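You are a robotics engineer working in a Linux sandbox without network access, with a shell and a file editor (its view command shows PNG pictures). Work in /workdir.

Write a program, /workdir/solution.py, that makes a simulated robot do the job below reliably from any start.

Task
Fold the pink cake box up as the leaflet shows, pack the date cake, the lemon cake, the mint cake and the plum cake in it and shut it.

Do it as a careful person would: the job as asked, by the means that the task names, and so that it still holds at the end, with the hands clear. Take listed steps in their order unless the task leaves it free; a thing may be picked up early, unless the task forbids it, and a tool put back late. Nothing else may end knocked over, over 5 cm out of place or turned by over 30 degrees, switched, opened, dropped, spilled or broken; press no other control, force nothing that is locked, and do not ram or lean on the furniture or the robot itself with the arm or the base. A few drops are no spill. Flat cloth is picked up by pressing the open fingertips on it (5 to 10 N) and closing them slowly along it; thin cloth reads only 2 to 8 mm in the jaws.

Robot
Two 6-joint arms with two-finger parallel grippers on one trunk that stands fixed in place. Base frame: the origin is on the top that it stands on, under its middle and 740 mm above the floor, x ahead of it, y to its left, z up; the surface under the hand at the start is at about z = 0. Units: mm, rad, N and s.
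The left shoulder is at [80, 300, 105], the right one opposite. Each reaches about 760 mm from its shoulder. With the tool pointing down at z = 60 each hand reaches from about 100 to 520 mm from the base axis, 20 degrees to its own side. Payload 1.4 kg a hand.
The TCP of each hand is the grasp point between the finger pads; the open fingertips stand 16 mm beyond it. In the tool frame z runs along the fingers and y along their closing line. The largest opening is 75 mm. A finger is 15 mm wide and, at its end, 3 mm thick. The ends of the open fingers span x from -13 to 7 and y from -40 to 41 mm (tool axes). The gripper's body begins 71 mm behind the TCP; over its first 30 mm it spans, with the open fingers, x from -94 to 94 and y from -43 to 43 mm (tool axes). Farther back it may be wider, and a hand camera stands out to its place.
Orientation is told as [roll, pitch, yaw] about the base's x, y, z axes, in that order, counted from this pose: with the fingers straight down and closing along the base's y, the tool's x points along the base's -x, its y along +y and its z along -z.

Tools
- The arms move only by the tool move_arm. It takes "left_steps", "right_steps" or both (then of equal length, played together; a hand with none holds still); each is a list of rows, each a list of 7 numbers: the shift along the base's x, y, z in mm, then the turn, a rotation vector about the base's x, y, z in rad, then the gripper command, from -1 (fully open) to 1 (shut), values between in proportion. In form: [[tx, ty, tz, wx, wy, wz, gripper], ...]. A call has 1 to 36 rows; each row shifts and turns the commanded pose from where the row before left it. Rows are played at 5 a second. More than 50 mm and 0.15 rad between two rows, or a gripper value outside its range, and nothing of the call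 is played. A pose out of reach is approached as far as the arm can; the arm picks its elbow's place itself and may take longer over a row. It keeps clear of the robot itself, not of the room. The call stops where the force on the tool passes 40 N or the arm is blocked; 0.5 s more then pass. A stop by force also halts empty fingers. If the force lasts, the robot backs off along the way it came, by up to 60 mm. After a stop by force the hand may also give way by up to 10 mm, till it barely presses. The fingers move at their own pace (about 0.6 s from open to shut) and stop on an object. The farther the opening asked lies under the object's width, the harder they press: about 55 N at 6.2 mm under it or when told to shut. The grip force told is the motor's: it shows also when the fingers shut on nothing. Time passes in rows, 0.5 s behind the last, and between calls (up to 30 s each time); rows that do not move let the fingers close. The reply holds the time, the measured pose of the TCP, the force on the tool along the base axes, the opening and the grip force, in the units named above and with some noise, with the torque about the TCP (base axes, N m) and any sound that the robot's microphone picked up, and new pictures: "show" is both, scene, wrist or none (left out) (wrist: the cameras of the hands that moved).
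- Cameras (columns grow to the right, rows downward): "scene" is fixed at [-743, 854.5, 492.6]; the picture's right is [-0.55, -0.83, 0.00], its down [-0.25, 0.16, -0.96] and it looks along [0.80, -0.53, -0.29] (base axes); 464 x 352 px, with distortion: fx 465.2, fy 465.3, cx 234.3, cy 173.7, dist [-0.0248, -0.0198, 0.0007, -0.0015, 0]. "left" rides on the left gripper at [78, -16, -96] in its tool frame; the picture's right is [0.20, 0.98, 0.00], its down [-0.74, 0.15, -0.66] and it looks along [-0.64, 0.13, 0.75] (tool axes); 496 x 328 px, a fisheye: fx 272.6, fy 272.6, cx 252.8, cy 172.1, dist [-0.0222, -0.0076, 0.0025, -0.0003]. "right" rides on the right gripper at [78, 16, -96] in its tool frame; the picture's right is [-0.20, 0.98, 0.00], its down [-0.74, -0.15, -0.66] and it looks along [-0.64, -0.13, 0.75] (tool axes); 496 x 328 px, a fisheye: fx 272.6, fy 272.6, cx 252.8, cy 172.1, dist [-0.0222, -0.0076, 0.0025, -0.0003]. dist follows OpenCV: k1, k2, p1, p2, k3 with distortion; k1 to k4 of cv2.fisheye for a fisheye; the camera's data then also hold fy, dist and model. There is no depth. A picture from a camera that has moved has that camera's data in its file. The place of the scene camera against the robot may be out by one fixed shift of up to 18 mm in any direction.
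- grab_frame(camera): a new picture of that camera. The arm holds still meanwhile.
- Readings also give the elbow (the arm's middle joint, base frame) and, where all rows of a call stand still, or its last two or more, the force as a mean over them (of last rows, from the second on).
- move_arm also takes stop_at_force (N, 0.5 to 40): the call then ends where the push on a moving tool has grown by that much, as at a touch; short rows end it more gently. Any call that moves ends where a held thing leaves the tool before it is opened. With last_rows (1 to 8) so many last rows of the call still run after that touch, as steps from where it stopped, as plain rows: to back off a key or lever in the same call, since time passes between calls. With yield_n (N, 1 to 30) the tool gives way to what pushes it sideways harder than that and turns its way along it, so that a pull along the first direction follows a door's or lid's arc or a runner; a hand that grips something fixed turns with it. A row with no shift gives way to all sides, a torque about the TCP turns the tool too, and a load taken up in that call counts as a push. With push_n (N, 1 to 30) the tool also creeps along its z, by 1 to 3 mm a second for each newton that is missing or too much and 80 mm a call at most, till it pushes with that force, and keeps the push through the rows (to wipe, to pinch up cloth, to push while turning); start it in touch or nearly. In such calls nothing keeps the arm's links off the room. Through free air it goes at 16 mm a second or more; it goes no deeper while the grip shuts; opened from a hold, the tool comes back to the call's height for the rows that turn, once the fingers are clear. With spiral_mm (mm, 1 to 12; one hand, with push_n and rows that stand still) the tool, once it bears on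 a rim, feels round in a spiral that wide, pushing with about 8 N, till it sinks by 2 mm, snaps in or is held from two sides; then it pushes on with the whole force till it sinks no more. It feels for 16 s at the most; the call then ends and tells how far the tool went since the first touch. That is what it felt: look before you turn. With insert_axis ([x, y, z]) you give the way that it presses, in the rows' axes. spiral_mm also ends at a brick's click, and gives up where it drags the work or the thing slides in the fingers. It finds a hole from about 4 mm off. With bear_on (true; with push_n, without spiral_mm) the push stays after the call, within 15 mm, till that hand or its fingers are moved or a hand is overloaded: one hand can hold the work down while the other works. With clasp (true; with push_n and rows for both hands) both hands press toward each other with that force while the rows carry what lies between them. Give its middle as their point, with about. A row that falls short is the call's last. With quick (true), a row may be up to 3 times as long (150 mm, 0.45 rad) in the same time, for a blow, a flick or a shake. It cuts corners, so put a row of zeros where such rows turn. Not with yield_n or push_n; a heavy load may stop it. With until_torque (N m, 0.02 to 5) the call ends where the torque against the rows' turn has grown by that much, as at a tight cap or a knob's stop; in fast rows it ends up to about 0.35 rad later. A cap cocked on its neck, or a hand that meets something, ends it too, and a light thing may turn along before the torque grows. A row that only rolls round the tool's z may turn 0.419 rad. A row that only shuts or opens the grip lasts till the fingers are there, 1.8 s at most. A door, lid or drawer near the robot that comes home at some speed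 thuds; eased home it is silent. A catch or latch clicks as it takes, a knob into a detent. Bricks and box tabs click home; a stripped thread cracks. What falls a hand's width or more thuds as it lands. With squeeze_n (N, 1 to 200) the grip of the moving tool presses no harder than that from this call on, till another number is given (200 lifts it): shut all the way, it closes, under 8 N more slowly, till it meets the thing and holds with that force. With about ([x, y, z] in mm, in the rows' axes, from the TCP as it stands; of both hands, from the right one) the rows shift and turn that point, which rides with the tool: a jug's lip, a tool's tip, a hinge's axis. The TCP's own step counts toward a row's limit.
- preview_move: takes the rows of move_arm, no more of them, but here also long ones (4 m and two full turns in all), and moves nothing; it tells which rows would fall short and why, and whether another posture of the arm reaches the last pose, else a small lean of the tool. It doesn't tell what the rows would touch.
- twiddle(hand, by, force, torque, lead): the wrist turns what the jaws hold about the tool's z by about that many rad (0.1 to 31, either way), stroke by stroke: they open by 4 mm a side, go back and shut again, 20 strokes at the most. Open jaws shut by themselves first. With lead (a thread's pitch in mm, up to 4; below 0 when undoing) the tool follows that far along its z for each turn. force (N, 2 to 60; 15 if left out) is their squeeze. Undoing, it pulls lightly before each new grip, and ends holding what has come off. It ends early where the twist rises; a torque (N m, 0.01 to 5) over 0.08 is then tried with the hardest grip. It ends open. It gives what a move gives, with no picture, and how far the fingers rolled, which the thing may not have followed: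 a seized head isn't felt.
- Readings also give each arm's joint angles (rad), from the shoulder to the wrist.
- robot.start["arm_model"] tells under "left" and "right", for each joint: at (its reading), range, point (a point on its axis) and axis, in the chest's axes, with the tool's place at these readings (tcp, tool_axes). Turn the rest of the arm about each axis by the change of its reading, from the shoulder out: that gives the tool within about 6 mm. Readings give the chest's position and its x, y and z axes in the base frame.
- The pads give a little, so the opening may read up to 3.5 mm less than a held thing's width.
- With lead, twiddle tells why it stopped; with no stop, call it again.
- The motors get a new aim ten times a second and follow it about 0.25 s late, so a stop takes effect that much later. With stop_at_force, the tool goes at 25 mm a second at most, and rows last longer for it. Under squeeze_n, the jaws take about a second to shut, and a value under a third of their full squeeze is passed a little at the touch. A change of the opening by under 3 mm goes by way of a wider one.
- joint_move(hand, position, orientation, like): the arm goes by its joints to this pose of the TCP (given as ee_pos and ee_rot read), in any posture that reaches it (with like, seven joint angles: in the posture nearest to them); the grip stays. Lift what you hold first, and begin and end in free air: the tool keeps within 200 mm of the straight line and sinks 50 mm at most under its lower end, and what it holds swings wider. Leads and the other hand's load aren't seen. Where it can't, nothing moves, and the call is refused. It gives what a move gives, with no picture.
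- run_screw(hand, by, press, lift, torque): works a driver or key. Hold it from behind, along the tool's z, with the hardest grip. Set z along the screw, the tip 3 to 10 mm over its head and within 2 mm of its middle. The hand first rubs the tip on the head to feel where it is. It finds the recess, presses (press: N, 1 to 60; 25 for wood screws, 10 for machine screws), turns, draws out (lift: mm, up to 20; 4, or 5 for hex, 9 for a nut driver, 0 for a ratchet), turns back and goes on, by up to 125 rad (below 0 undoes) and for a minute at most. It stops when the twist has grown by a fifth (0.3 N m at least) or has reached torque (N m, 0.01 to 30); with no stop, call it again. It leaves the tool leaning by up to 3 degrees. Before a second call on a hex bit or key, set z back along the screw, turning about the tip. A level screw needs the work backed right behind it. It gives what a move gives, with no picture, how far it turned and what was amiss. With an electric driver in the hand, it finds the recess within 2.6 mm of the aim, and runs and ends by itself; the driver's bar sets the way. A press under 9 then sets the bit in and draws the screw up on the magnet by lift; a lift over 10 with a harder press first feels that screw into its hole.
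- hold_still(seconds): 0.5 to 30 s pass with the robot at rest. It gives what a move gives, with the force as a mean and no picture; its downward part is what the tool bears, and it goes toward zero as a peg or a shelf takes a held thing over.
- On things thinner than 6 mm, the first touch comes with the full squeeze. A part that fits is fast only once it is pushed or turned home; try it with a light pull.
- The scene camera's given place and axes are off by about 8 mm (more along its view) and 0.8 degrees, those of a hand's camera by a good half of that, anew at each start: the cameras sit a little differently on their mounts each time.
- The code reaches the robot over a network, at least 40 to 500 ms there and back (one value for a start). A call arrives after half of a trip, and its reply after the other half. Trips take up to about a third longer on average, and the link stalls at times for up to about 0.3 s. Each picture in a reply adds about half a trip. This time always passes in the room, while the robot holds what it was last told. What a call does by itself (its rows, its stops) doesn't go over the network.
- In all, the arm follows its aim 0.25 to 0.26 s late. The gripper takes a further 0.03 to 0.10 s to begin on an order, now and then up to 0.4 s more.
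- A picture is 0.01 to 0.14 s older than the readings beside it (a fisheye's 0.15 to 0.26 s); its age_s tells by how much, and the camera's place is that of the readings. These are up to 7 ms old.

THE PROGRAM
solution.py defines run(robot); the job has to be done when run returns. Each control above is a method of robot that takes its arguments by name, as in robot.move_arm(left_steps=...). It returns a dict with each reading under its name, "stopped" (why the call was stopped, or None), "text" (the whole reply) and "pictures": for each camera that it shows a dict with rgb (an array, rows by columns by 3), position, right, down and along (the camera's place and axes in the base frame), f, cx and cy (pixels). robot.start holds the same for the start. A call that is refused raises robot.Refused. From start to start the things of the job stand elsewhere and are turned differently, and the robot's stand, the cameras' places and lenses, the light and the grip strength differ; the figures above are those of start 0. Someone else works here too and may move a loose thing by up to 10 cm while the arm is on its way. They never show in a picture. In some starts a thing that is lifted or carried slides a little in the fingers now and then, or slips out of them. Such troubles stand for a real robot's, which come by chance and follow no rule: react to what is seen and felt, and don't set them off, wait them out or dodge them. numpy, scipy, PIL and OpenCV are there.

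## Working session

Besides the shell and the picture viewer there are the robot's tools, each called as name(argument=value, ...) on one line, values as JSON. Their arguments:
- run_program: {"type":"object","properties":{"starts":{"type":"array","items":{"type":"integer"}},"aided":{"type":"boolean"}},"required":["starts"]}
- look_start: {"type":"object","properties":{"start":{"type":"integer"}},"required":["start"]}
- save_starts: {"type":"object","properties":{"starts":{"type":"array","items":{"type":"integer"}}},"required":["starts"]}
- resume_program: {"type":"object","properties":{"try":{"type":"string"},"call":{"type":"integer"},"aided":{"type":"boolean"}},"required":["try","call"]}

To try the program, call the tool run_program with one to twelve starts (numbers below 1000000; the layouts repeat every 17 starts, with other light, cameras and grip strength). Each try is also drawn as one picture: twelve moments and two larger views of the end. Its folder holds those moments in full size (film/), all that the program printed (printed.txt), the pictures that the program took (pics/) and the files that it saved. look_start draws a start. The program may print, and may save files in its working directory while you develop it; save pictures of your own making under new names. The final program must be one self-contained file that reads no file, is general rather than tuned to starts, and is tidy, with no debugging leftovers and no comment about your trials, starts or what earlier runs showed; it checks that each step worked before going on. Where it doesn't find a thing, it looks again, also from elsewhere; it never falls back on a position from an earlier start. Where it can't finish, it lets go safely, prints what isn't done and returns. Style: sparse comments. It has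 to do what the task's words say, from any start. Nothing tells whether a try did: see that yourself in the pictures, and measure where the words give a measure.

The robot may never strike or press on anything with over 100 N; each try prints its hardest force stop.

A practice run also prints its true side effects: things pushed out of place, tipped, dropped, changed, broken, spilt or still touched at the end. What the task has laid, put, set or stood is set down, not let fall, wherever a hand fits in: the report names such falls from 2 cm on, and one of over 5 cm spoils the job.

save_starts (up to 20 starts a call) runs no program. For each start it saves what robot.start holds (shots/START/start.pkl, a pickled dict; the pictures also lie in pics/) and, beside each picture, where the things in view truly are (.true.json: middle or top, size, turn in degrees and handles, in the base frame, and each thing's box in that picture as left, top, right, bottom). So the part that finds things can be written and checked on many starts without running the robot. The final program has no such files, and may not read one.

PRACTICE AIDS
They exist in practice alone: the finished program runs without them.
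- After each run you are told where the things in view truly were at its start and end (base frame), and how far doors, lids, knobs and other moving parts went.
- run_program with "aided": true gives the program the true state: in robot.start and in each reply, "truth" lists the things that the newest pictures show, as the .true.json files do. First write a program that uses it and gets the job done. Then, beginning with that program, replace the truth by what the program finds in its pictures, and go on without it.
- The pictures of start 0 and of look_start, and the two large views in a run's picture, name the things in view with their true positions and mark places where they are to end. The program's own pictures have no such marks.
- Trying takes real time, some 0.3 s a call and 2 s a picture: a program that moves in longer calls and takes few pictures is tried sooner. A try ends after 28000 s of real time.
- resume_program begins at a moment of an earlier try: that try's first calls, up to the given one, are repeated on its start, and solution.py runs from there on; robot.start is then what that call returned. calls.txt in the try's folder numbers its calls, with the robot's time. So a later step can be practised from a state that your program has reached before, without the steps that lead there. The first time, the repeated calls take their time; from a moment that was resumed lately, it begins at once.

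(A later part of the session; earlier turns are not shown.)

```bash
cd /workdir && cat src/arms.py src/room.py
```

```text
TIP = vec(-3, 0, 16)
WIDE = 75.0


class Trouble(Exception):
    """A step did not go as planned."""


class Slip(Trouble):
    """The jaws have lost what they held."""


class Barred(Trouble):
    """The robot has held an arm back from itself."""


class Way:
    """Waypoints of a fingertip (finger 1 or -1 along the tool's y, 0 for the middle), each with the force it is to exert."""

    def __init__(self, R=None, opening=0.0, finger=0, points=()):
        self.points, self.cost, self.style = list(points), 0.0, None
        self.last = self.points[-1] if self.points else dict(R=R, opening=opening, finger=finger, shut=False, speed=30.0)

    def __add__(self, other):
        return Way(points=self.points + other.points)

    def __getitem__(self, part):
        return Way(points=self.points[part])

    def offered(self, style, cost=0.0):
        self.style, self.cost = style, cost
        return self

    def keys(self):
        """The few waypoints that stand for all of them."""
        spots = np.array([np.r_[apply(tool_pose(w), -80 * Z), w['p'], 3 * w['force']] for w in self.points])
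        chosen, gaps = [0], norm(spots - spots[0])
        while gaps.max() > 28:
            chosen.append(gaps.argmax())
            gaps = np.minimum(gaps, norm(spots - spots[chosen[-1]]))
        return Way(points=[self.points[i] for i in sorted(chosen)])

    def to(self, p=None, force=(0, 0, 0), **changes):
        self.last = dict(self.last, force=vec(*force), **changes)
        if p is not None:
            self.last['p'] = vec(*p)
        self.points.append(self.last)
        return self

    def placed(self, T, extra=0.0):
        R = T[:3, :3]
        return Way(points=[dict(w, p=apply(T, w['p']), R=R @ w['R'], force=R @ w['force'] + extra) for w in self.points])

    def poses(self):
        return np.array([tool_pose(w) for w in self.points])

    def openings(self):
        return np.array([w['opening'] for w in self.points])


def tool_pose(w):
    return pose(w['p'] - w['R'] @ (TIP + Y * w['finger'] * w['opening'] / 2), w['R'])


def waypoint(T, opening, finger=0):
    return Way(T[:3, :3], opening, finger).to(apply(T, TIP + Y * finger * opening / 2)).last


def row_between(A, B):
    return np.r_[B[:3, 3] - A[:3, 3], rotvec(B[:3, :3] @ A[:3, :3].T)]


class Arm:
    """One soft arm: keeps track of its commanded pose and leads it so that the fingertip goes where it should."""

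    def __init__(self, robot, side):
        self.robot, self.side, self.reply = robot, side, robot.start
        self.other, self.asked = None, self.opening
        self.forget()

    def forget(self):
        self.command, self.at, self.lead = self.T, waypoint(self.T, self.opening), np.zeros(6)

    @property
    def T(self):
        return read_pose(self.reply, self.side)

    @property
    def q(self):
        return inverse(self.side, self.T)[0]

    @property
    def opening(self):
        return self.reply[self.side + '_opening']

    @property
    def force(self):
        return -vec(*self.reply[self.side + '_ft_force'])

    def tip(self, finger=0):
        return apply(self.T, TIP + Y * finger * self.opening / 2)

    def follow(self, way, **options):
        fine = []
        for w in way.points:
            a = dict(waypoint(tool_pose(self.at), self.at['opening'], w['finger']), force=self.at['force'])
            turn = rotvec(w['R'] @ a['R'].T)
            n = int(max(norm(w['p'] - a['p']) / w['speed'], norm(turn) / 0.13, norm(w['force'] - a['force']) / 6,
                        abs(w['opening'] - a['opening']) / 20)) + 1
            s, drop = 0, max(a['p'][2] - w['p'][2], 1e-3)
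            while s < 0.999:
                gentle = max(3.5, 0.5 * (a['p'][2] - s * drop - 10))
                s = min(s + 1 / n, s + gentle / drop, 1)
                fine.append(dict(w, R=rot(s * turn) @ a['R'], **{k: a[k] + s * (w[k] - a[k]) for k in ('p', 'opening', 'force')}))
            self.at = w
        q = inverse(self.side, np.array([tool_pose(w) for w in fine]))[0]
        J = jacobian(self.side, q, np.array([w['p'] for w in fine]))[..., :3]
        load = dot(J, np.array([w['force'] for w in fine])[:, None]) / STIFFNESS
        return self.play(q, load, [0 if w['shut'] else w['opening'] for w in fine], **options)

    def settle(self):
        """Adds to the force until the fingertip stands where it should; returns what was added."""
        before = self.at['force']
        for _ in range(3):
            miss = self.at['p'] - self.tip(self.at['finger'])
            if norm(miss) < 3.5:
                break
            J = jacobian(self.side, self.q, self.at['p'])[:, :3]
            more = np.linalg.solve(J.T @ (J / STIFFNESS[:, None]), miss)
            self.follow(Way(points=[dict(self.at, force=self.at['force'] + more * min(1, 4 / norm(more)))]))
        return self.at['force'] - before

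    def swing(self, postures, opening, **options):
        """Straight in joint space through the postures."""
        q = [inverse(self.side, tool_pose(self.at))[0], *postures]
        self.at = waypoint(forward(self.side, q[-1])[0], opening)
        self.play(np.array(q[1:]), np.zeros((len(postures), 6)), [opening] * len(postures), **options)
        self.regain()

    def play(self, postures, loads, openings, **options):
        rows, commands = [], [self.command]
        before, aim = self.q, inverse(self.side, self.command)[0]
        for q, load, opening in zip(postures, loads, openings):
            self.lead = np.clip(self.lead + (q - before) * 3, -FRICTION_LAG, FRICTION_LAG)
            goal = np.clip(q + load + self.lead, Q_LO + 0.01, Q_HI - 0.01)
            goal[2] = max(goal[2], 0.36)
            if abs(opening - self.asked) > 3.3 or opening in (0, WIDE):
                self.asked = opening
            n = 1
            while True:
                chain = [commands[-1], *forward(self.side, np.linspace(aim, goal, n + 1)[1:])[0]]
                steps = np.array([row_between(A, B) for A, B in zip(chain, chain[1:])])
                excess = max(norm(steps[:, :3]).max() / 46, norm(steps[:, 3:]).max() / 0.147)
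                if excess <= 1:
                    break
                n = max(n + 1, int(n * excess))
            rows += [[*map(float, step), float(np.clip(1 - 2 * self.asked / WIDE, -1, 1))] for step in steps]
            commands += chain[1:]
            before, aim = q, goal
        for i in range(0, len(rows), 36):
            start = self.T
            self.reply = self.robot.move_arm(**{self.side + '_steps': rows[i:i + 36]}, **options)
            refusal = re.search(r'row (\d+): (the arm would meet[^;]*); short by ([\d.]+) mm', self.reply['text'])
            self.other.reply = self.reply
            if self.reply['stopped']:
                self.forget()
                self.other.forget()
                raise (Slip if 'left the tool' in self.reply['stopped'] else Trouble)(f'the {self.side} arm was {self.reply["stopped"]}')
            if refusal:
                k, force = i + int(refusal[1]), self.at['force']
                self.forget()
                self.command = blend(commands[k], commands[k - 1], min(float(refusal[3]) / (norm(vec(*rows[k - 1][:3])) + 0.1), 1))
                self.at = dict(self.at, force=force)
                raise Barred(f'on the {self.side}, {refusal[2]}')
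            self.track(commands[i], commands[min(i + 36, len(rows))], start)
        return self.reply

    def track(self, first, last, start):
        """The robot may have dropped a loaded command before the call; the motors' torque tells."""
        wrench = np.r_[self.force, -1000 * vec(*self.reply[self.side + '_moment'])]
        felt = forward(self.side, self.q + jacobian(self.side, self.q) @ wrench / STIFFNESS)[0][:3, 3]
        dropped = pose(last[:3, 3] - first[:3, 3] + start[:3, 3], last[:3, :3] @ first[:3, :3].T @ start[:3, :3])
        self.command = dropped if norm(felt - last[:3, 3]) > 25 + norm(felt - dropped[:3, 3]) else last

    def regain(self):
        """In free air the readings tell where the command lies."""
        self.command = forward(self.side, self.q + self.lead)[0]


# Spheres that cover the hand (x, y, z, radius in the tool's frame; last column: which finger it rides on)
HAND_SPHERES = np.array(
    [(x, f * y, z, r, f) for f in (1, -1) for x, y, z, r in (
        (-3, 2, 11, 5), (-8, 3, -1, 10), (-4, 6, -20, 11), (-28, 5, -22, 12), (-4, 9, -44, 14), (-52, 7, -48, 15))]
    + [(x, y, -80, 26, 0) for x in (-12, -72) for y in (-22, 22)]
    + [(-44, 0, -125, 38, 0), (20, 0, -108, 12, 0), (48, 0, -102, 14, 0)], float)
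ARM_RADII = vec(34, 34, 34, 46, 42, 32, 32, 42, 40, 38)
RADII = np.r_[HAND_SPHERES[:, 3], 19, ARM_RADII]
FINGERS = 12


def hand_spheres(T, opening, sign=0):
    local = np.vstack([HAND_SPHERES, (78, -16 * sign, -96, 0, 0)])
    local = local[:, :3] + Y * local[:, 4:] * np.asarray(opening, float)[..., None, None] / 2
    return local @ np.swapaxes(T[..., :3, :3], -1, -2) + T[..., None, :3, 3]


def spheres(side, q, opening):
    """Middles of the spheres that cover an arm; the first FINGERS of them are the fingers."""
    T, points, axes = forward(side, q)
    _, shoulder, elbow, wrist, hand, _ = np.moveaxis(points, -2, 0)
    fore = (wrist - elbow) / np.hypot(FORE, FORE_RISE)
    knee = elbow + 60 * fore + 45 * np.cross(fore, axes[..., 1, :])
    links = ([shoulder + s * (elbow - shoulder) for s in (0.3, 0.52, 0.74, 1)] + [knee + s * (wrist - knee) for s in (0, 0.35, 0.65, 1)]
             + [hand, hand + 55 * SIGN[side] * axes[..., 4, :]])
    return np.concatenate([hand_spheres(T, opening, SIGN[side]), np.stack(links, -2)], -2)


def from_segment(p, a, b):
    s = np.clip(dot(p - a, b - a) / dot(b - a, b - a), 0, 1)
    return norm(p - a - s[..., None] * (b - a))


def from_block(p, low, high):
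    d = np.maximum(low - p, p - high)
    return norm(np.maximum(d, 0)) + np.minimum(d.max(-1), 0)


def from_stand(p):
    """Distance from the mast and the arms' feet."""
    parts = [from_segment(p, vec(0, 0, 0), vec(0, 0, 45)) - 46, from_segment(p, vec(0, 0, 60), vec(-230, 0, 700)) - 26]
    return np.min(parts + [from_segment(p, foot * (1, 1, 0), foot) - 46 for foot in FOOT.values()], 0)


def from_body(p):
    """Distance from the zone round the stand that the robot keeps its hands out of."""
    p = np.stack([p[..., 0], np.abs(p[..., 1]), p[..., 2]], -1)
    return np.min([from_segment(p, vec(0, 0, 0), vec(0, 0, 45)) - 54, from_segment(p, vec(0, 0, 60), vec(-230, 0, 700)) - 36,
                   from_segment(p, vec(60, 300, 0), vec(60, 300, 100)) - 71, from_block(p, vec(-140, 195, 0), vec(94, 405, 43)) - 8], 0)


LEAFLET = vec(210, 96.5, 265)
RIDGE = 48.0


def from_leaflet(p, T):
    x, y, z = np.moveaxis(apply(inv(T), p), -1, 0)
    section, ridge = np.stack([y, z], -1), vec(RIDGE, LEAFLET[2] + 15)
    d = np.minimum(*(from_segment(section, vec(s * LEAFLET[1], 0), ridge) for s in (1, -1)))
    d = np.where(z < np.interp(y, [-LEAFLET[1], RIDGE, LEAFLET[1]], [0, ridge[1], 0]), -d, d)
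    d = np.stack([d, np.abs(x) - LEAFLET[0]], -1)
    return norm(np.maximum(d, 0)) + np.minimum(d.max(-1), 0)


def from_panels(p, angles, names):
    """Distance of points in the box's frame from the named panels."""
    frames = panel_frames(angles)
    d = np.full(p.shape[:-1], np.inf)
    for name in names:
        outline = np.array(PANELS[name][3])
        d = np.minimum(d, from_block(apply(inv(frames[name]), p), vec(*outline.min(0), 0), vec(*outline.max(0), CARD)))
    return d


def between_arms(a, b):
    return (norm(a[..., :, None, :] - b[..., None, :, :]) - RADII[:, None] - RADII).min((-1, -2))


BOARD = vec(85, 85, 31)
CORNERS = np.array([(1, 1, 0), (-1, 1, 0), (-1, -1, 0), (1, -1, 0)], float)


class Room:
    """What stands on the table. The table itself is taken to reach only as far as things stand on it."""

    def __init__(self, leaflet, board, blank):
        self.leaflet, self.board = leaflet, board
        feet = [foot + 55 * CORNERS for foot in (*FOOT.values(), 0 * X)]
        ground = [apply(leaflet, CORNERS * LEAFLET), apply(board, CORNERS * BOARD), apply(blank, CORNERS * (140, 128, 0)), *feet]
        self.edges = ConvexHull(np.vstack(ground)[:, :2]).equations

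    def beyond(self, p):
        return (p[..., :2] @ self.edges[:, :2].T + self.edges[:, 2]).max(-1)

    def from_board(self, p):
        return from_block(apply(inv(self.board), p), -BOARD, BOARD)

    def for_arm(self, P, busy=True):
        """Least clearance of an arm's spheres; busy fingers may touch the table and the board."""
        d = np.minimum(from_leaflet(P, self.leaflet) - 8, 150 - self.beyond(P))
        d[..., :-10] = np.minimum(d[..., :-10], from_body(P[..., :-10, :]))
        d[..., -7:] = np.minimum(d[..., -7:], from_stand(P[..., -7:, :]))
        low = np.minimum(P[..., 2], self.from_board(P))
        if busy:
            low[..., :FINGERS] = np.inf
        return (np.minimum(d, low) - RADII).min(-1)

    def for_box(self, B, points):
        """Least clearance of the box; flat card slides under the stand and may overhang a little."""
        p = apply(B, points)
        d = np.minimum(np.minimum(from_leaflet(p, self.leaflet) - 4, self.from_board(p)), 70 - self.beyond(p))
        return np.minimum(d, np.where(points[:, 2] > 5, from_stand(p), np.inf)).min(-1)
```

```bash
cd /workdir && cat src/plan.py src/hands.py src/job.py
```

```text
class Task:
    """A piece of work on the box: ways for the working hand to choose from, and spots where the other may hold it down."""

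    def __init__(self, ways, states, spots=None, press=(0, 0, -12), spot_costs=0.0):
        self.ways, self.states, self.spots, self.press, self.spot_costs = ways, states, spots, vec(*press), spot_costs
        self.points = np.unique(np.vstack([rim_points(angles) for angles in states]), axis=0)


def ease(room, side, T, openings, forces):
    """How well (mm) an arm gets through rows of poses while it exerts the forces; its spheres, as they stand and as commanded."""
    q, reach = inverse(side, T)
    margin, P = 200 * reach.min(-1), np.zeros(T.shape[:-2] + (2, len(RADII), 3))
    ok = margin > 0
    if ok.any():
        q, T = q[ok], T[ok]
        tips = T[..., :3, 3] + T[..., :3, :3] @ TIP
        bend = dot(jacobian(side, q, tips)[..., :3], np.broadcast_to(forces, ok.shape + tips.shape[1:])[ok][..., None, :]) / STIFFNESS
        real, commanded = spheres(side, q, openings), spheres(side, q + bend, openings)
        P[ok] = np.stack([real, commanded], -3)
        spare = np.minimum(q + bend - Q_LO, Q_HI - q - bend).min(-1)
        margin[ok] = np.min([200 * reach[ok], 200 * spare + 15, 300 * (0.44 - np.hypot(bend[..., 1:4].sum(-1), bend[..., 4])),
                             room.for_arm(real), (from_body(commanded[..., :-10, :]) - RADII[:-10]).min(-1) - 3,
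                             np.where(tips[..., 2] < 10, 25 - room.beyond(tips), np.inf)], (0, -1))
    return margin, P


def way_ease(room, side, B, way):
    keys = way.keys()
    forces = np.array([w['force'] for w in keys.points])
    return ease(room, side, B[..., None, :, :] @ keys.poses(), keys.openings(), forces @ np.swapaxes(B[..., :3, :3], -1, -2))


def pointing(side, p, tilt, sway=0, roll=0):
    """Tool poses with the fingertip at points p, tilted away from the arm's foot and swayed sideways (degrees)."""
    out = p - FOOT[side]
    R = rot(-tilt * DEG * Y) @ rot(sway * DEG * X) @ rot(roll * DEG * Z) @ DOWN
    T = flat(p[..., 0], p[..., 1], np.arctan2(out[..., 1], out[..., 0])) @ pose(-R @ TIP, R)
    T[..., 2, 3] += p[..., 2]
    return T


HOLDS = [(tilt, sway, roll) for tilt in (14, 27, 38, 0, -12) for sway in (0, 20, -20) for roll in (0, 80, -80)]
ENOUGH = 25.0


def best_hold(room, side, B, task, other):
    """The best pose in which an arm holds the box down beside the other arm's spheres."""
    T = np.concatenate([pointing(side, apply(B, task.spots), *hold) for hold in HOLDS])
    above = pose(60 * Z) @ T
    margin, P = ease(room, side, np.stack([T, above], 1), 0, vec(B[:3, :3] @ task.press, 0 * Z))
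    ok = margin > 0
    if not ok.any():
        return margin.max(), None
    T, P, margin = T[ok], P[ok, 0], margin[ok]
    margin = np.minimum(margin, between_arms(P[:, None], other).min((-1, -2)))
    local = apply(inv(B), P[:, 0])
    for angles in task.states:
        margin = np.minimum(margin, (from_panels(local, angles, raised_panels(angles)) - RADII).min(-1) + 8)
    awkward = np.concatenate([np.full(len(task.spots), ((tilt - 10) / 10) ** 2 + abs(sway) / 7 + abs(roll) / 50) + task.spot_costs
                              for tilt, sway, roll in HOLDS])[ok]
    best = np.argmax(np.minimum(margin, ENOUGH) - awkward)
    return margin[best], T[best]


def options(room, B, task):
    """For each place of the box, the scores of all (side, way) pairs."""
    clear = room.for_box(B, task.points) + 8
    scores = np.full((len(B), 2, len(task.ways)), -np.inf)
    for i, side in enumerate(SIGN):
        limit = clear
        if task.spots is not None:
            far = norm((apply(B, task.spots) - FOOT[OTHER[side]])[..., :2])
            limit = np.minimum(clear, np.minimum(610 - far, far - 140).max(-1))
        ok = limit > 0
        for k, way in enumerate(task.ways):
            scores[ok, i, k] = np.minimum(np.minimum(way_ease(room, side, B[ok], way)[0], limit[ok]), ENOUGH) - way.cost
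    return scores


class Plan:
    def __init__(self, score=-np.inf, B=None, side=None, way=None, hold=None):
        self.score, self.B, self.side, self.way, self.hold = score, B, side, way, hold


def plan_at(room, B, task, scores=None, floor=-10.0, tries=8):
    scores = options(room, B[None], task)[0] if scores is None else scores
    best = Plan()
    for index in np.argsort(-scores, None)[:tries]:
        score, side, way = scores.flat[index], list(SIGN)[index // len(task.ways)], task.ways[index % len(task.ways)]
        if score <= max(best.score, floor, -way.cost):
            continue
        hold = None
        if task.spots is not None:
            margin, hold = best_hold(room, OTHER[side], B, task, way_ease(room, side, B[None], way)[1][0])
            score = min(score, margin - way.cost) if margin > 0 else -np.inf
        if score > best.score:
            best = Plan(score, B, side, way, hold)
    return best


def places_near(B, rng, turning, n=6000):
    """Other places for the box, the nearest first, and the effort to get there."""
    shift = rng.normal(size=(n, 3)) * (1, 1, 0.006 * turning) * rng.uniform(15, 130, (n, 1))
    effort = norm(shift[:, :2]) + 200 * np.abs(shift[:, 2])
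    shift, pivot = shift[np.argsort(effort)], pose(-80 * X)
    return B @ pivot @ flat(*shift.T) @ inv(pivot), np.sort(effort)


def plan_elsewhere(room, B, task, rng, angles):
    places, effort = places_near(B, rng, max(angles['side+'], angles['side-']) > 55)
    ok = room.for_box(places, task.points) > 0
    places, toll = places[ok], effort[ok] / 25
    best, worth = Plan(), -np.inf
    for i in range(0, len(places), 120):
        if worth > ENOUGH - 3 - toll[i]:
            break
        scores = options(room, places[i:i + 120], task)
        hopes = scores.max((1, 2)) - toll[i:i + 120]
        for k in np.argsort(-hopes)[:5]:
            if hopes[k] > worth and plan_slide(room, B, places[i + k], angles).way:
                plan = plan_at(room, places[i + k], task, scores[k], worth + toll[i + k], 3)
                if plan.score - toll[i + k] > worth:
                    best, worth = plan, plan.score - toll[i + k]
    return best


def slide_path(B0, B1, spot):
    a, b, turn = apply(B0, spot), apply(B1, spot), wrap(heading(B1) - heading(B0))
    s = np.linspace(0, 1, int(norm(b - a) / 25 + abs(turn) / 0.12) + 2)
    return flat(*(a + s[:, None] * (b - a)).T[:2], heading(B0) + s * turn) @ pose(-spot * (1, 1, 0))


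DRAG = 10.0


def drag_holds(B, side, angles):
    """Tool poses in the box's frame from which it can be slid: jaws on a raised side, or else fingertips on a flat panel."""
    grips = [pose(crease(name, along)[:3, 3] + 27 * Z, crease(name)[:3, :3] @ lean(t, flip, pitch)) @ pose(-TIP)
             for name in ('side+', 'side-') if angles[name] > 55
             for along, (t, pitch), flip in product((0, -35, 35), ((4, 0), (4, -20), (4, 20), (4, -38)), (0, 1))]
    if grips:
        return np.array(grips), True
    spots = apply(B, [(x, y, CARD) for x in (40, 0, -40, -180, -216, -255) for y in (0, 35, -35)])
    return inv(B) @ np.concatenate([pointing(side, spots, tilt) for tilt in (14, 27, 0)]), False


def plan_slide(room, B0, B1, angles):
    """An arm and its way to slide the box from one place to another."""
    path, best = slide_path(B0, B1, -40 * X), Plan()
    clear = room.for_box(path, rim_points(angles))
    if clear.min() < min(clear[0], 4) - 2:
        return best
    for side in SIGN:
        local, gripped = drag_holds(path[len(path) // 2], side, angles)
        T = np.concatenate([path @ local[:, None], pose(60 * Z) @ path[[0, -1]] @ local[:, None]], 1)
        margin, P = ease(room, side, T, 50, -DRAG * Z * (not gripped))
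        others = [name for name in raised_panels(angles) if not (gripped and ('side' in name or 'ear' in name and angles[name] < 20))]
        margin = np.minimum(margin, (from_panels(apply(inv(B0), P[:, 0, 0]), angles, others) - RADII).min(-1) + 4)
        scores = np.minimum(margin, ENOUGH) - 10 * (1 + local[:, 2, 2])
        k = scores.argmax()
        if margin[k] > 3 and scores[k] > best.score:
            tips = T[k, :-2, :3, 3] + T[k, :-2, :3, :3] @ TIP
            way = Way(T[k, 0, :3, :3], 50).to(tips[0] + 60 * Z).to(tips[0] + 15 * Z)
            if gripped:
                way.to(tips[0], speed=10).to(opening=12).to(opening=3, shut=True).to().to()
                for tip, R in zip(tips, T[k, :, :3, :3]):
                    way.to(tip + 2 * Z, R=R, speed=12)
                way.to(tips[-1]).to().to(opening=50, shut=False).to()
            else:
                pull = 0.6 * DRAG * unit(tips[-1] - tips[0])
                way.to(tips[0], -DRAG * Z, speed=6)
                for tip, R in zip(tips[1:], T[k, 1:, :3, :3]):
                    way.to(tip, pull - DRAG * Z, R=R, speed=12)
                way.to(force=pull - DRAG * Z).to(force=-DRAG * Z).to()
            best = Plan(scores[k], B1, side, way.to(tips[-1] + 60 * Z, speed=30))
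    return best


def find_route(clearance, start, goal, rng):
    """Postures that lead from start to goal in straight joint moves, as clear of things as can be."""
    def judge(routes):
        s = np.linspace(0, 1, 11)[:, None]
        q = routes[:, :-1, None] + s * (routes[:, 1:, None] - routes[:, :-1, None])
        q = q.reshape(len(routes), -1, 6)
        away = [norm((q - end) * JOINT_SWEEP) for end in (start, goal)]
        need = np.minimum(np.minimum(ends[0] + 0.12 * away[0], ends[1] + 0.12 * away[1]) - 3, ENOUGH)
        return np.maximum(need - clearance(q), 0).max(-1), norm(np.diff(routes, axis=1) * JOINT_SWEEP).sum(-1)

    ends = clearance(np.array([start, goal]))
    best = np.linspace(start, goal, 5)
    lack = judge(best[None])[0][0]
    if lack <= 0:
        return [goal], 0
    for spread in 0.25, 0.6, 0.9, 0.4, 0.25, 0.15, 0.08, 0.05:
        noise = rng.normal(size=(70, 5, 6)) * rng.uniform(0, 1, (70, 5, 1)) + rng.normal(size=(70, 1, 6))
        noise[0] = noise[:, 0] = noise[:, -1] = 0
        routes = best + noise * spread * rng.uniform(0.2, 1, (70, 1, 1)) * (0.5, 0.8, 0.8, 0.8, 0.4, 0.5)
        routes[:, 1:-1] = np.clip(routes[:, 1:-1], ROUTE_LO, ROUTE_HI)
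        lacks, lengths = judge(routes)
        k = np.argmin(60 * lacks + lengths)
        best, lack = routes[k], lacks[k]
    return list(best[1:]), lack


JOINT_SWEEP = vec(350, 350, 350, 220, 160, 70)
ROUTE_LO, ROUTE_HI = vec(-2.4, -0.9, 0.55, -0.6, 0.6, -2.0), vec(2.4, 1.6, 2.9, 1.5, 2.55, 2.0)


class Hands:
    """Both arms at the table: getting about, holding the box down and sliding it to where a task can be done."""

    def __init__(self, robot):
        self.robot, self.rng = robot, np.random.default_rng(0)
        self.arms = {side: Arm(robot, side) for side in SIGN}
        for side, arm in self.arms.items():
            arm.other = self.arms[OTHER[side]]
        self.room = self.B = None
        self.angles = dict.fromkeys(PANELS, 0.0)
        self.holding = None
        self.packed = []

    def clearance(self, side, q, opening, avoid=None):
        P, other = spheres(side, q, opening), self.arms[OTHER[side]]
        avoid = spheres(other.side, other.q, other.opening)[None] if avoid is None else avoid
        box = (from_panels(apply(inv(self.B), P), self.angles, raised_panels(self.angles)) - RADII).min(-1)
        tucked = norm((P[..., :-10, :] - FOOT[side])[..., :2]).min(-1) - 20
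        return np.min([self.room.for_arm(P, busy=False), box + 5, tucked, *(between_arms(P, a) for a in avoid)], 0)

    def travel(self, arm, q, opening):
        route, lack = find_route(lambda q: self.clearance(arm.side, q, max(opening, arm.opening)), arm.q, q, self.rng)
        if lack > 14:
            raise Trouble(f'the {arm.side} arm finds no free route')
        arm.swing(route, opening)

    def approach(self, arm, way):
        w = way.points[0]
        self.travel(arm, inverse(arm.side, tool_pose(w))[0], 0 if w['shut'] else w['opening'])

    def clear_for(self, side, way):
        """Takes the other arm out of the way."""
        arm, keys = self.arms[OTHER[side]], way.keys()
        q = np.vstack([inverse(side, keys.poses())[0], self.arms[side].q])
        avoid = spheres(side, np.vstack([q, (q[0] + q[-1]) / 2]), WIDE)
        if min(between_arms(spheres(arm.side, arm.q, arm.opening), a) for a in avoid) > 40:
            return
        spots = [FOOT[arm.side] + (r * np.cos(az), r * np.sin(az), z) for az in np.arange(-2.2, 2.3, 0.2) for r in (170, 240, 330) for z in (-15, 30)]
        q, reach = inverse(arm.side, np.concatenate([pointing(arm.side, np.array(spots), 10, 0, roll) for roll in (0, 80, -80)]))
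        q = q[reach > 0.05]
        worth = 20 * np.minimum(self.clearance(arm.side, q, arm.opening, avoid), 45) - norm((q - arm.q) * JOINT_SWEEP)
        self.travel(arm, q[worth.argmax()], arm.at['opening'])

    def let_go(self):
        if self.holding:
            arm, self.holding = self.holding, None
            arm.follow(Way(points=[arm.at]).to(force=0.7 * arm.at['force'] * Z).to().to(arm.at['p'] * (1, 1, 0) + 63 * Z, speed=30))

    def hold(self, arm, T, press):
        tip = apply(T, TIP)
        way = Way(T[:3, :3]).to(tip + 60 * Z).to(tip + 8 * Z).to(tip, -2 * Z).to(force=press * Z).to(force=self.B[:3, :3] @ press)
        self.clear_for(arm.side, way)
        self.approach(arm, way)
        self.holding = arm
        try:
            arm.follow(way)
        except Barred:
            if arm.force[2] > 0.8 * press[2]:
                raise

    def arrange(self, task):
        """A plan for the task; the box is first slid to another place if it cannot be done where it lies."""
        self.let_go()
        for attempt in range(5):
            plan = plan_at(self.room, self.B, task)
            if plan.score >= 9 - 3 * attempt:
                return plan
            better = plan_elsewhere(self.room, self.B, task, self.rng, self.angles)
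            if better.score > plan.score + 3:
                move = plan_slide(self.room, self.B, better.B, self.angles)
                self.note('slide', move)
                arm = self.arms[move.side]
                self.clear_for(arm.side, move.way)
                self.approach(arm, move.way)
                arm.follow(move.way)
                self.B = move.B
                self.see(arm)
            elif plan.way:
                return plan
        raise Trouble('no place was found where both hands reach the box')

    def begin(self, task):
        plan = self.arrange(task)
        self.note('plan', plan)
        way = plan.way.placed(self.B)
        if plan.hold is None:
            self.clear_for(plan.side, way)
        else:
            self.hold(self.arms[OTHER[plan.side]], plan.hold, task.press)
        self.approach(self.arms[plan.side], way)
        self.see(self.arms[plan.side])
        return self.arms[plan.side], plan.way.style


class Job(Hands):
    def pry(self, name):
        w, middle, _ = FLAPS[name]
        arm, style = self.begin(pry_task(name, self.angles))
        for push in 13.5, 13.5, 15, 15:
            arm.follow(pry_way(w, *style, push)[1:].placed(self.B @ crease(name, middle)))
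            self.see(arm)
            if self.angles[name] + self.angles['top'] * (name == 'inner') > 20:
                break

    def sweep(self, name, top):
        w, middle, _ = FLAPS[name]
        arm, R = self.begin(sweep_task(name, self.angles, top))
        H = self.B @ crease(name, middle)
        over, down = sweep_way(w, R, self.angles[name], top)
        arm.follow(over.placed(H))
        self.rep(arm, H)
        arm.follow(down.placed(H, arm.settle()))
        self.rep(arm, H)
        self.robot.hold_still(seconds=5)
        self.see(arm)
        arm.follow(relax_way(w, R, top).placed(H))
        self.see(arm)

    def fold_ear(self, name):
        for attempt in range(4):
            arm, style = self.begin(ear_task(name, self.angles))
            there, back = ear_way(name, *style)
            arm.follow(there.placed(self.B), squeeze_n=28)
            self.robot.hold_still(seconds=4)
            self.see(arm)
            arm.follow(back.placed(self.B))
            self.see(arm)
            if self.angles[name] > (80 if name[0] == 'f' else 89):
                break

    def front_state(self):
        return self.angles['front'], self.angles['top'] + self.angles['inner']

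    def lift_front(self):
        arm, style = self.begin(front_task(lift_way, self.angles))
        for push in 8, 8, 9, 10:
            arm.follow(lift_way(*style, push)[1:].placed(self.B @ crease('front')))
            self.see(arm)
            if front_edge(*self.front_state())[2] > 35:
                break

    def seat_tabs(self):
        arm, R = self.begin(seat_task(self.angles))
        arm.follow(seat_way(R).placed(self.B @ crease('front')))
        self.see(arm)

    def raise_back(self):
        arm, style = self.begin(raise_task(self.angles))
        for way in raise_way(*style):
            arm.follow(way.placed(self.B), squeeze_n=28)
            self.see(arm)
```

```bash
cd /workdir && cat src/ways.py src/dev.py src/t1.py tools/lib.py tools/ed.py
```

```text
TORQUE = 130.0
FLAPS = {'inner': (45.5, 0, 'base'), 'side+': (48, 0, 'base'), 'side-': (48, 0, 'base'), 'wing+': (38.5, -14, 'lid'), 'wing-': (38.5, 14, 'lid'), 'tuck': (40, 0, 'lid')}


def lean(t, flip, pitch=0):
    """In a crease's frame: the jaws close across the crease, the fingers point inward by t and toward the camera's side by pitch."""
    return rot(-t * DEG * X) @ rot(np.pi * flip * Z) @ rot(pitch * DEG * Y) @ DOWN


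def arc(a):
    return vec(0, np.cos(a * DEG), np.sin(a * DEG)), vec(0, -np.sin(a * DEG), np.cos(a * DEG))


def corner_drop(pitch):
    return 6 * abs(np.sin(pitch * DEG))


def pry_way(w, flip, pitch, push=13.5, t=7.0, top=70):
    """The outer finger's pad presses on the edge of the flat panel and takes it up by friction."""
    low = corner_drop(pitch) * Z
    way = Way(lean(t, flip, pitch), 60, 1 - 2 * flip).to((0, w + 10, 70)).to((0, w + 10, 20)).to((w + 9) * Y + low, (0, 0, -3), speed=6)
    way.to((w - 3) * Y + low, (0, -3, -2), speed=8).to(force=(0, -push, -2)).to(force=(0, -push, -2))
    for a in 4, 8, 12, 16, 20, 25, 30, 40, 50, 60, top:
        out, up = arc(a)
        way.to(w * out - 4 * Y + low, min(a / 20, 1) * TORQUE / w * up - np.interp(a, [25, 50, 70], [push, 5, 2]) * out)
    return way.to(w * arc(top - 35)[0] + vec(0, 8, 10), speed=10).to((0, w + 10, 70), speed=30)


def sweep_way(w, R, start, top, depth=12):
    """The shut fingers wedge under a raised panel and push it past upright; then they press it down."""
    def behind(a):
        out, up = arc(max(a, 85))
        p = np.maximum(w * arc(a)[0] - (depth + max(70 - a, 0) / 5) * out - 4 * up + 1.5 * Z, (0, -w, 4 + 7 * abs(R[2, 0])))
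        return p, TORQUE * min((a - start) / 15, 0.9 + a / 300) / (w - depth) * up

    first, bent = behind(start)[0] + 14 * Y, min(top, 122)
    way, down = Way(R).to(first * Y + (w + 20) * Z).to(first, speed=20), Way(R)
    for a in np.linspace(start + 10, bent, int((bent - start) / 14) + 2):
        way.to(*behind(a), speed=10)
    for a in np.linspace(bent, top, 3)[1:]:
        down.to(*behind(a), speed=10)
    return way, down.to(force=np.interp(top, [130, 150], [1, 1.8]) * down.last['force'])


def relax_way(w, R, top, depth=12):
    way = Way(R)
    for s in 0.75, 0.5, 0.25, 0:
        out, up = arc(top - 66 * (1 - s))
        way.to((w - depth) * out - 4 * up + 1.5 * Z, s * TORQUE / (w - depth) * up, speed=15)
    return way.to((0, 24, w + 25), speed=30)


def spots_on(name, inset=16, step=24):
    corners = np.array(PANELS[name][3])
    low, high = corners.min(0) + inset, corners.max(0) - inset
    xs, ys = (np.linspace(a, b, int((b - a) / step) + 1) for a, b in zip(low, high))
    return np.array([(x, y, CARD) for x in xs for y in ys])


def flap_spots(name, aside_most):
    _, middle, parent = FLAPS[name]
    spots = spots_on(parent, 16, 20)
    aside, inward = np.abs(apply(inv(crease(name, middle)), spots)[:, :2].T)
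    keep = (aside < aside_most) & (inward < 100 + 55 * (name == 'inner'))
    return spots[keep], aside[keep] / aside_most * 4


def pry_task(name, angles):
    w, middle, _ = FLAPS[name]
    H = crease(name, middle)
    ways = [pry_way(w, flip, pitch).placed(H).offered((flip, pitch), cost)
            for flip in (0, 1) for pitch, cost in ((15, 0), (30, 2), (0, 1), (-20, 3), (-35, 5))]
    spots, costs = flap_spots(name, 45)
    return Task(clear_ways(ways, angles, (name, 'top')), [dict(angles, **{name: 45})], spots, 6.5 * H[:3, 1] - 17 * Z, costs)


def sweep_task(name, angles, top):
    w, middle, _ = FLAPS[name]
    H = crease(name, middle)
    ways = []
    for t, pitch, roll in product((15, 30), (0, 20, -20), (0, 90, 180)):
        R = rot(-t * DEG * X) @ rot(pitch * DEG * Y) @ rot(roll * DEG * Z) @ DOWN
        ways.append(Way.__add__(*sweep_way(w, R, angles[name], top)).placed(H).offered(R, abs(pitch) / 10 + (roll != 90) * (45 - t) / 10))
    spots, costs = flap_spots(name, 70)
    return Task(clear_ways(ways, angles, (name, 'fear' + name[-1], 'bear' + name[-1]) if 'side' in name else (name,)), [dict(angles, **{name: a}) for a in (45, 90, top)], spots, 2 * H[:3, 1] - 14 * Z, costs)


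def clear_ways(ways, angles, touched):
    """Those ways that keep the hand off the raised panels that it is not to touch."""
    names, kept = [name for name in raised_panels(angles) if name not in touched], []
    for way in ways:
        gap = (from_panels(hand_spheres(way.poses(), way.openings()), angles, names) - RADII[:-10]).min()
        if gap > -2:
            kept.append(way.offered(way.style, way.cost + max(8 - gap, 0)))
    return kept


def ear_way(name, flip, start, top):
    """The jaws take an ear from above and turn it, which leaves its side upright; then they lead it back and let go."""
    def turn(way, first, last, upright=86):
        for a in np.linspace(first, last, int(abs(last - first) / 14) + 2):
            T = panel_frames({name: a, PANELS[name][0]: upright})[name] @ grip
            way.to(T[:3, 3], R=T[:3, :3], speed=10)
        return way

    (x, y), out = PANELS[name][1:3]
    grip = pose((x + 38 * out[0], np.sign(y) * 110, CARD / 2), frame(-np.sign(y) * Y, (1 - 2 * flip) * Z))
    there = turn(Way(None, 3).to(shut=True), start, top + 3)[1:]
    back = turn(there[-1:], top, max(top - 60, top / 2), 89)[1:]
    first = there.points[0]
    way = Way(first['R'], 56).to(first['p'] + 55 * Z).to(first['p'], speed=15).to(opening=3).to(shut=True).to().to().to()
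    return way + there, back.to(opening=30, shut=False).to().to(back.last['p'] + 55 * Z, speed=20)


EAR_BEND = {'f': 150, 'b': 160}


def ear_task(name, angles):
    now, goal = angles[name], EAR_BEND[name[0]]
    styles = [(flip, now + ahead, top) for flip, ahead, top in product((0, 1), (0, 10 + 12 * (now > 30)), (goal, 125, 100, 75, 50)) if top > 2 * now + 40 or top == goal]
    ways = [Way.__add__(*ear_way(name, *style)).offered(style, (style[2] < goal) * (9 - style[2] / 30) + (style[1] - now) / 12) for style in styles]
    spots = np.vstack([spots_on(panel, 22, 30) for panel in ('base', 'lid', 'back', 'front', 'inner') if panel not in raised_panels(angles)])
    lever = norm(spots - vec(*PANELS[name][1], CARD))
    return Task(clear_ways(ways, angles, (name, 'side' + name[-1])), [angles, dict(angles, **{name: 140})], spots[lever > 100], -14 * Z)


def front_edge(front, bend):
    """The inner wall's edge in the front crease's frame."""
    return 1.5 * Z + 47.5 * arc(front)[0] + 7.5 * arc(front + min(bend, 95))[0] + 45.5 * arc(front + bend)[0]


def lift_way(flip, pitch, push=8.0, t=7.0):
    """The outer finger's pad takes the inner wall's edge up and raises the front wall by it."""
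    way, low = pry_way(100.5, flip, pitch, push, t)[:6], corner_drop(pitch) * Z
    for a, b in (3, 4), (6, 9), (9, 14), (13, 20), (19, 23), (26, 24), (35, 24), (45, 22), (60, 20), (75, 18), (88, 18):
        edge = front_edge(a, b) - 1.5 * Z
        out = unit(edge)
        way.to(edge - 3 * Y + low, min(a / 15, 1) * TORQUE / 98 * np.cross(X, out) - np.interp(a, [13, 45, 70], [push, 2.5, 1]) * out)
    return way.to(front_edge(55, 0) + vec(0, 10, 5), speed=10).to(front_edge(55, 0) + vec(0, 15, 45), speed=30)


def crimp_way(flip, pitch, front, bend, depth=24):
    """The jaws take the inner wall, draw the front wall upright by it, then bend it over, which breaks the crease between them."""
    def carry(way, steps):
        for a, tilt, push in steps:
            p = front_edge(a, 90 + tilt - a) - depth * arc(90 + tilt)[0] + corner_drop(pitch) * Z
            way.to(p, push * arc(a)[1], R=lean(-tilt, flip, pitch), shut=True, speed=12)
        return way

    low, finger = corner_drop(pitch) * Z - depth * Z, 1 - 2 * flip
    first, upright = np.maximum(front_edge(front, bend) + 12 * Y + low, 5), front + 0.7 * (88 - front - bend)
    way = Way(lean(0, flip, pitch), 60, finger).to(first + 50 * Z).to(first, speed=20)
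    way.to(front_edge(upright, 88 - upright) + low, -2 * Y, speed=10).to(force=-2 * Y, opening=3)
    return (carry(way, [(upright, 0, 1)] * 3 + [(80, 8, 2), (95, 20, 3)]),
            carry(Way(None, 3, finger), [(75, 22, 0), (55, 26, -3), (38, 30, -5)]),
            carry(Way(None, 3, finger), [(48, 0, 0)]).to(finger=0, opening=50, shut=False).to().to(front_edge(48, 42) + 25 * Z, speed=25))


def roll_way(flip, pitch, front, bend, depth=14):
    """The inner finger leads the inner wall over, draws it down on the ears and then closes on it against the other finger."""
    def behind(front, bend):
        out, up = arc(max(front + bend, 85))
        return np.maximum(front_edge(front, bend) - depth * out - 2 * up + 3 * Y + low, (0, -99, 6))

    low = corner_drop(pitch) * Z
    first = behind(front, bend) + 16 * Y
    way = Way(lean(15, flip, pitch), 50, 2 * flip - 1).to(first + 45 * Z).to(first, speed=20)
    for a, b in (45, 20), (60, 22), (75, 26), (86, 32), (88, 48):
        if a > front + 5:
            way.to(behind(a, b), 2 * arc(max(a + b, 70))[1], speed=12)
    for y, z, pull, press, opening, t in ((-24, 66, -3, 4, 50, 12), (-20, 58, -1, 8, 50, 8), (-17, 50, 1.5, 9, 50, 8), (-19, 42, 1.5, 7, 44, 4),
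                                          (-18, 35, 0, 6, 26, 0), (-17, 20, 0, 0, 21, 0)):
        way.to(vec(0, y, z) + low, (0, pull, -press), R=lean(t, flip, pitch), opening=opening, speed=4)
    return way


def pinch_way(flip, pitch):
    """The jaws close the double wall and, as they open, stroke the tabs down into their slots."""
    way = Way(lean(0, flip, pitch), 9).to((0, -4, 22), shut=True).to().to().to(force=-14 * Z).to(force=-14 * Z)
    return way.to(force=-14 * Z, shut=False, opening=14).to(force=-14 * Z).to().to(opening=40).to((0, -4, 85))


def seat_way(R):
    top = vec(0, -4, 50)
    return Way(R).to(top + 35 * Z).to(top + 8 * Z).to(top, -4 * Z, speed=5).to(force=-22 * Z).to(force=-22 * Z).to().to(top + 35 * Z, speed=20)


def seat_task(angles):
    turns = [(rot(t * DEG * X) @ rot(pitch * DEG * Y) @ rot(roll * DEG * Z) @ DOWN, (abs(t) + abs(pitch)) / 6) for t, pitch, roll in product((0, 12, -12), (0, 15, -15), (90, 270))]
    return Task([seat_way(R).placed(crease('front')).offered(R, cost) for R, cost in turns], [angles])


def front_task(make, angles):
    H = crease('front')
    ways = [make(flip, pitch).placed(H).offered((flip, pitch), abs(pitch + 10) / 10)
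            for flip in (0, 1) for pitch in (0, 15, 30, -15, -30)]
    spots = np.vstack([spots_on('base', 30, 22), spots_on('lid', 30, 30)])
    return Task(clear_ways(ways, angles, ('front', 'top', 'inner', 'fear+', 'fear-')), [angles, dict(angles, front=90, top=90, inner=0)],
                spots, 2 * X - 16 * Z, np.abs(spots[:, 1]) / 20 + np.clip(-spots[:, 0], 0, 90) / 15)


def lid_point(back, lid, along=162.0, off=0.0):
    """A point of the lid, or off its outer face, in the back crease's frame."""
    out, up = arc(back + lid)
    return 1.5 * Z + 48.5 * arc(back)[0] + along * out - off * up


def raise_way(wing, flip, pitch, top):
    """The jaws take the lid by a wing and raise the back wall with it; then they lead it back and let go."""
    def turn(way, first, last):
        for a in np.linspace(first, last, int(abs(last - first) / 12) + 2):
            T = panel_frames({'back': a})['lid'] @ pose(grip, rot(-0.15 * a * DEG * Y) @ R)
            way.to(T[:3, 3], R=T[:3, :3], speed=12)
        return way

    grip, R = vec(-205, PANELS[wing][1][1], 21), rot(-pitch * DEG * Y) @ rot(flip * np.pi * Z) @ DOWN
    way = turn(Way(R, 56).to(grip - 55 * R[:, 2]).to(grip, speed=15).to(opening=3).to(shut=True).to().to().to(), 0, top)
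    back = turn(way[-1:], top, top / 2)[1:]
    return way, back.to(opening=50, shut=False).to().to(back.last['p'] - 55 * back.last['R'][:, 2], speed=20)


def raise_task(angles):
    styles = product(('wing+', 'wing-'), (0, 1), (0, 20, 38), (88, 55))
    ways = [Way.__add__(*raise_way(*style)).offered(style, (88 - style[3]) / 5 + abs(style[2] - 30) / 15) for style in styles]
    spots = spots_on('base', 30, 22)
    return Task(ways, [angles, dict(angles, back=45), dict(angles, back=88)], spots, -14 * Z, np.abs(spots[:, 1]) / 20)


def shut_way(R, back, lid):
    """The shut fingers push the lid over by its far end."""
    def behind(back, lid):
        out, up = arc(max(back + lid, 85))
        return lid_point(back, lid) - 25 * out - 5 * up, 1.2 * up

    first = behind(back, lid)[0] + 30 * Y
    way = Way(R).to(first + 45 * Z).to(first, speed=20)
    for a in np.linspace(back + lid + 5, 145, 10):
        way.to(*behind(min(a, 90), max(a - 90, 0)), speed=15)
    return way


def shut_task(angles):
    ways = []
    for t, pitch, roll in product((10, 25, 40), (0, 25, -25), (0, 90, 180, 270)):
        R = rot(-t * DEG * X) @ rot(pitch * DEG * Y) @ rot(roll * DEG * Z) @ DOWN
        ways.append(shut_way(R, angles['back'], angles['lid']).to(lid_point(90, 90, 137, 2), -8 * Z).placed(crease('back')).offered(R, abs(t - 25) / 10 + abs(pitch) / 15))
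    spots = np.array([(82.5, y, 50.5) for y in (0, 25, -25, 50, -50)])
    return Task(ways, [angles, dict(angles, back=90, lid=0), dict(angles, back=90, lid=45)], spots, -10 * Z, np.abs(spots[:, 1]) / 20)

import pickle, glob, os, traceback
np.set_printoptions(precision=1, suppress=True, linewidth=170)
NAMES = {'right side': 'side+', 'left side': 'side-', 'right front ear': 'fear+', 'left front ear': 'fear-', 'right back ear': 'bear+', 'left back ear': 'bear-', 'front wall': 'front', 'wall top': 'top', 'inner wall': 'inner', 'back wall': 'back', 'lid': 'lid', 'right lid wing': 'wing+', 'left lid wing': 'wing-', 'lid flap': 'tuck'}

def xyh(B): return '(%.0f,%.0f,%.0f)' % (B[0, 3], B[1, 3], heading(B) / DEG)

class Spy:
    """wraps the robot: logs calls, keeps the truth"""
    def __init__(s, robot):
        s.robot = robot; s.start = robot.start; s.Refused = robot.Refused
        s.quiet = False; s.n = 0; s.log = []; s.known = {}; s.things = {}; s.B = None; s.marks = {}
        s.see(s.start)
    def __getattr__(s, name):
        def call(**kw):
            r = getattr(s.robot, name)(**kw); s.n += 1
            s.log.append(dict(r, n=s.n, call=name))
            extra = [l for l in r['text'].split('\n') if not l.startswith(('right_', 'left_', 'chest', 'time', 'left joints', 'right joints', 'stops so far')) and 'picture' not in l.lower() and not l.startswith(('truth', 'truly'))]
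            if extra and name != 'grab_frame': print('   #%d' % s.n, *[e[:200] for e in extra][:3])
            if r.get('pictures'): s.see(r)
            return r
        return call
    def see(s, r):
        o = []
        for t in r.get('truth', []):
            s.things[t['name']] = t
            if t['name'] == 'pink cake box':
                B = flat(*t['centre'][:2], (t['yaw'] - 90) * DEG)
                if s.B is None or xyh(B) != xyh(s.B) or t.get('tilt'): o.insert(0, f"box {xyh(B)}" + (f" tilt {t['tilt']}" if t.get('tilt') else ''))
                s.B = B
            elif 'now' in t:
                k = NAMES.get(t['name'][14:], t['name'])
                if abs(t['now'] - s.known.get(k, 0)) > 0.9: o.append(f"{k}:{t['now']:.0f}")
                s.known[k] = t['now']
        if o and not s.quiet: print('   #%d truth' % s.n, ', '.join(o))

class Dev(Job):
    def __init__(s, robot):
        s.spy = Spy(robot)
        Job.__init__(s, s.spy)
        s.L, s.R = s.arms['left'], s.arms['right']
    also = ()
    known = property(lambda s: s.spy.known)
    def survey(s):
        T = s.spy.things; t = T['cake box leaflet']
        c = np.array([T[n + ' cake']['centre'] for n in ('date', 'lemon', 'mint', 'plum')]); m = c.mean(0); v = c[0] - m
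        s.B = s.spy.B
        s.room = Room(flat(*t['centre'][:2], t['yaw'] * DEG), flat(m[0], m[1], np.arctan2(v[1], v[0]) + np.pi / 4), s.B)
    def see(s, *cams):
        for c in cams + s.also: s.spy.grab_frame(camera=getattr(c, 'side', c))
        s.B = s.spy.B; s.angles.update(s.known)
    def note(s, tag, plan):
        print(tag, xyh(plan.B), plan.side, plan.way.style if not isinstance(plan.way.style, np.ndarray) else (plan.way.style[:, 2], plan.way.style[:, 0]), round(plan.score), '' if plan.hold is None else 'hold %s %s' % (apply(inv(plan.B) @ plan.hold, TIP), plan.hold[:3, 2]))
    def mark(s, tag):
        print('MARK', tag, s.spy.n, {k: round(v) for k, v in s.known.items() if abs(v) > 1.5})
        own = {k: v for k, v in s.__dict__.items() if k not in ('robot', 'spy', 'arms', 'L', 'R', 'holding')}
        s.spy.marks[tag] = pickle.dumps(dict(n=s.spy.n, known=dict(s.known), things=dict(s.spy.things), B=s.spy.B, holding=s.holding and s.holding.side, own=dict(own, room=s.room.__dict__),
                                arms={h: {k: v for k, v in a.__dict__.items() if k not in ('robot', 'other')} for h, a in s.arms.items()}))
    def resume(s, run, tag):
        m = pickle.loads(pickle.load(open(glob.glob(f'/workdir/runs/{run:03d}_*')[0] + '/marks.pkl', 'rb'))[tag])
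        s.spy.n, s.spy.known, s.spy.things, s.spy.B = m['n'], m['known'], m['things'], m['B']
        for h, a in s.arms.items(): a.__dict__.update(m['arms'][h])
        s.__dict__.update(m['own']); s.room = Room.__new__(Room); s.room.__dict__.update(m['own']['room']); s.holding = m['holding'] and s.arms[m['holding']]
    def rep(s, arm, H, tag=''):
        w = arm.at; p = apply(inv(H), arm.tip(w['finger']))
        print('   #%d' % s.spy.n, tag, 'tip', p, 'err', p - apply(inv(H), w['p']), 'F', (H[:3, :3].T @ arm.force).round(), 'o', arm.opening, 'g', arm.reply[arm.side + '_grip_force'])
    def stepwise(s, arm, way, H, cuts=None, cams=None):
        cuts = range(1, len(way.points)) if cuts is None else cuts
        for i, j in zip([0, *cuts], [*cuts, None]):
            arm.follow(way[i:j].placed(H)); s.rep(arm, H); s.see(*(cams or [arm]))

def watch_regain():
    old = Arm.regain
    def regain(s):
        c = s.command; old(s); print('      regain', s.side, row_between(c, s.command) * (1, 1, 1, 57, 57, 57))
    Arm.regain = regain

def run(robot):
    d = Dev(robot)
    try: main(d)
    except Exception: print(traceback.format_exc()[-1200:])
    finally:
        pickle.dump(d.spy.log, open('log.pkl', 'wb')); pickle.dump(d.spy.marks, open('marks.pkl', 'wb')); print(' ' * 3000)

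def main(d):
    d.resume(63, 'wings'); d.also = ('scene',)
    d.raise_back(); d.mark('raised')
    arm, R = d.begin(shut_task(d.angles)); d.mark('shut')
    H = d.B @ crease('back'); way = shut_way(R, d.angles['back'], d.angles['lid'])
    d.stepwise(arm, way, H, [2, 6, 9], cams=['left']); d.let_go(); d.mark('half')
import sys,pickle,glob,json,os
sys.path.insert(0,'/workdir/tools')
from mont import mont
import starts
for _f in open('/workdir/src/LIB').read().split(): exec(compile(open(f'/workdir/src/{_f}.py').read(),_f+'.py','exec'))
np.set_printoptions(precision=2,suppress=True,linewidth=170)
def rundir(n=None):
    return sorted(glob.glob('/workdir/runs/*' if n is None else f'/workdir/runs/{int(n):03d}_*'),key=lambda s:int(os.path.basename(s).split('_')[0]))[-1]
def log(n=None): return pickle.load(open(rundir(n)+'/log.pkl','rb'))
def bgr(a): return np.ascontiguousarray(a[...,::-1])
LEAF={6:(560,-160,175),13:(330,-560,125),15:(600,-160,175)}
def layout(s):
    T=starts.truth(s); t=T['pink cake box']; B=flat(*t['centre'][:2],(t['yaw']-90)*DEG)
    t=T.get('cake box leaflet'); l=(*t['centre'][:2],t['yaw']) if t else LEAF[s]
    c=np.array([T[n+' cake']['centre'] for n in('date','lemon','mint','plum')]); m=c.mean(0); v=c[0]-m
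    return Room(flat(l[0],l[1],l[2]*DEG),flat(m[0],m[1],np.arctan2(v[1],v[0])+np.pi/4),B),B
ALL=[0,1,2,20,4,5,6,7,8,9,10,11,12,13,14,15,16]
def xyh(B): return '(%d,%d,%d)'%(B[0,3],B[1,3],heading(B)/DEG)
def sub(f,*pairs):
    p='/workdir/src/'+f+'.py'; s=open(p).read()
    for a,b in zip(pairs[::2],pairs[1::2]):
        assert s.count(a)==1,(f,s.count(a),a[:80])
        s=s.replace(a,b)
    open(p,'w').write(s)
def cut(f,a,b,new):
    """replace from a up to (not including) b; b None: to the end"""
    p='/workdir/src/'+f+'.py'; s=open(p).read()
    assert s.count(a)==1,(f,s.count(a),a)
    i=s.index(a); j=len(s) if b is None else s.index(b,i+1)
    open(p,'w').write(s[:i]+new+s[j:])
def add(f,new): open('/workdir/src/'+f+'.py','a').write(new)
```

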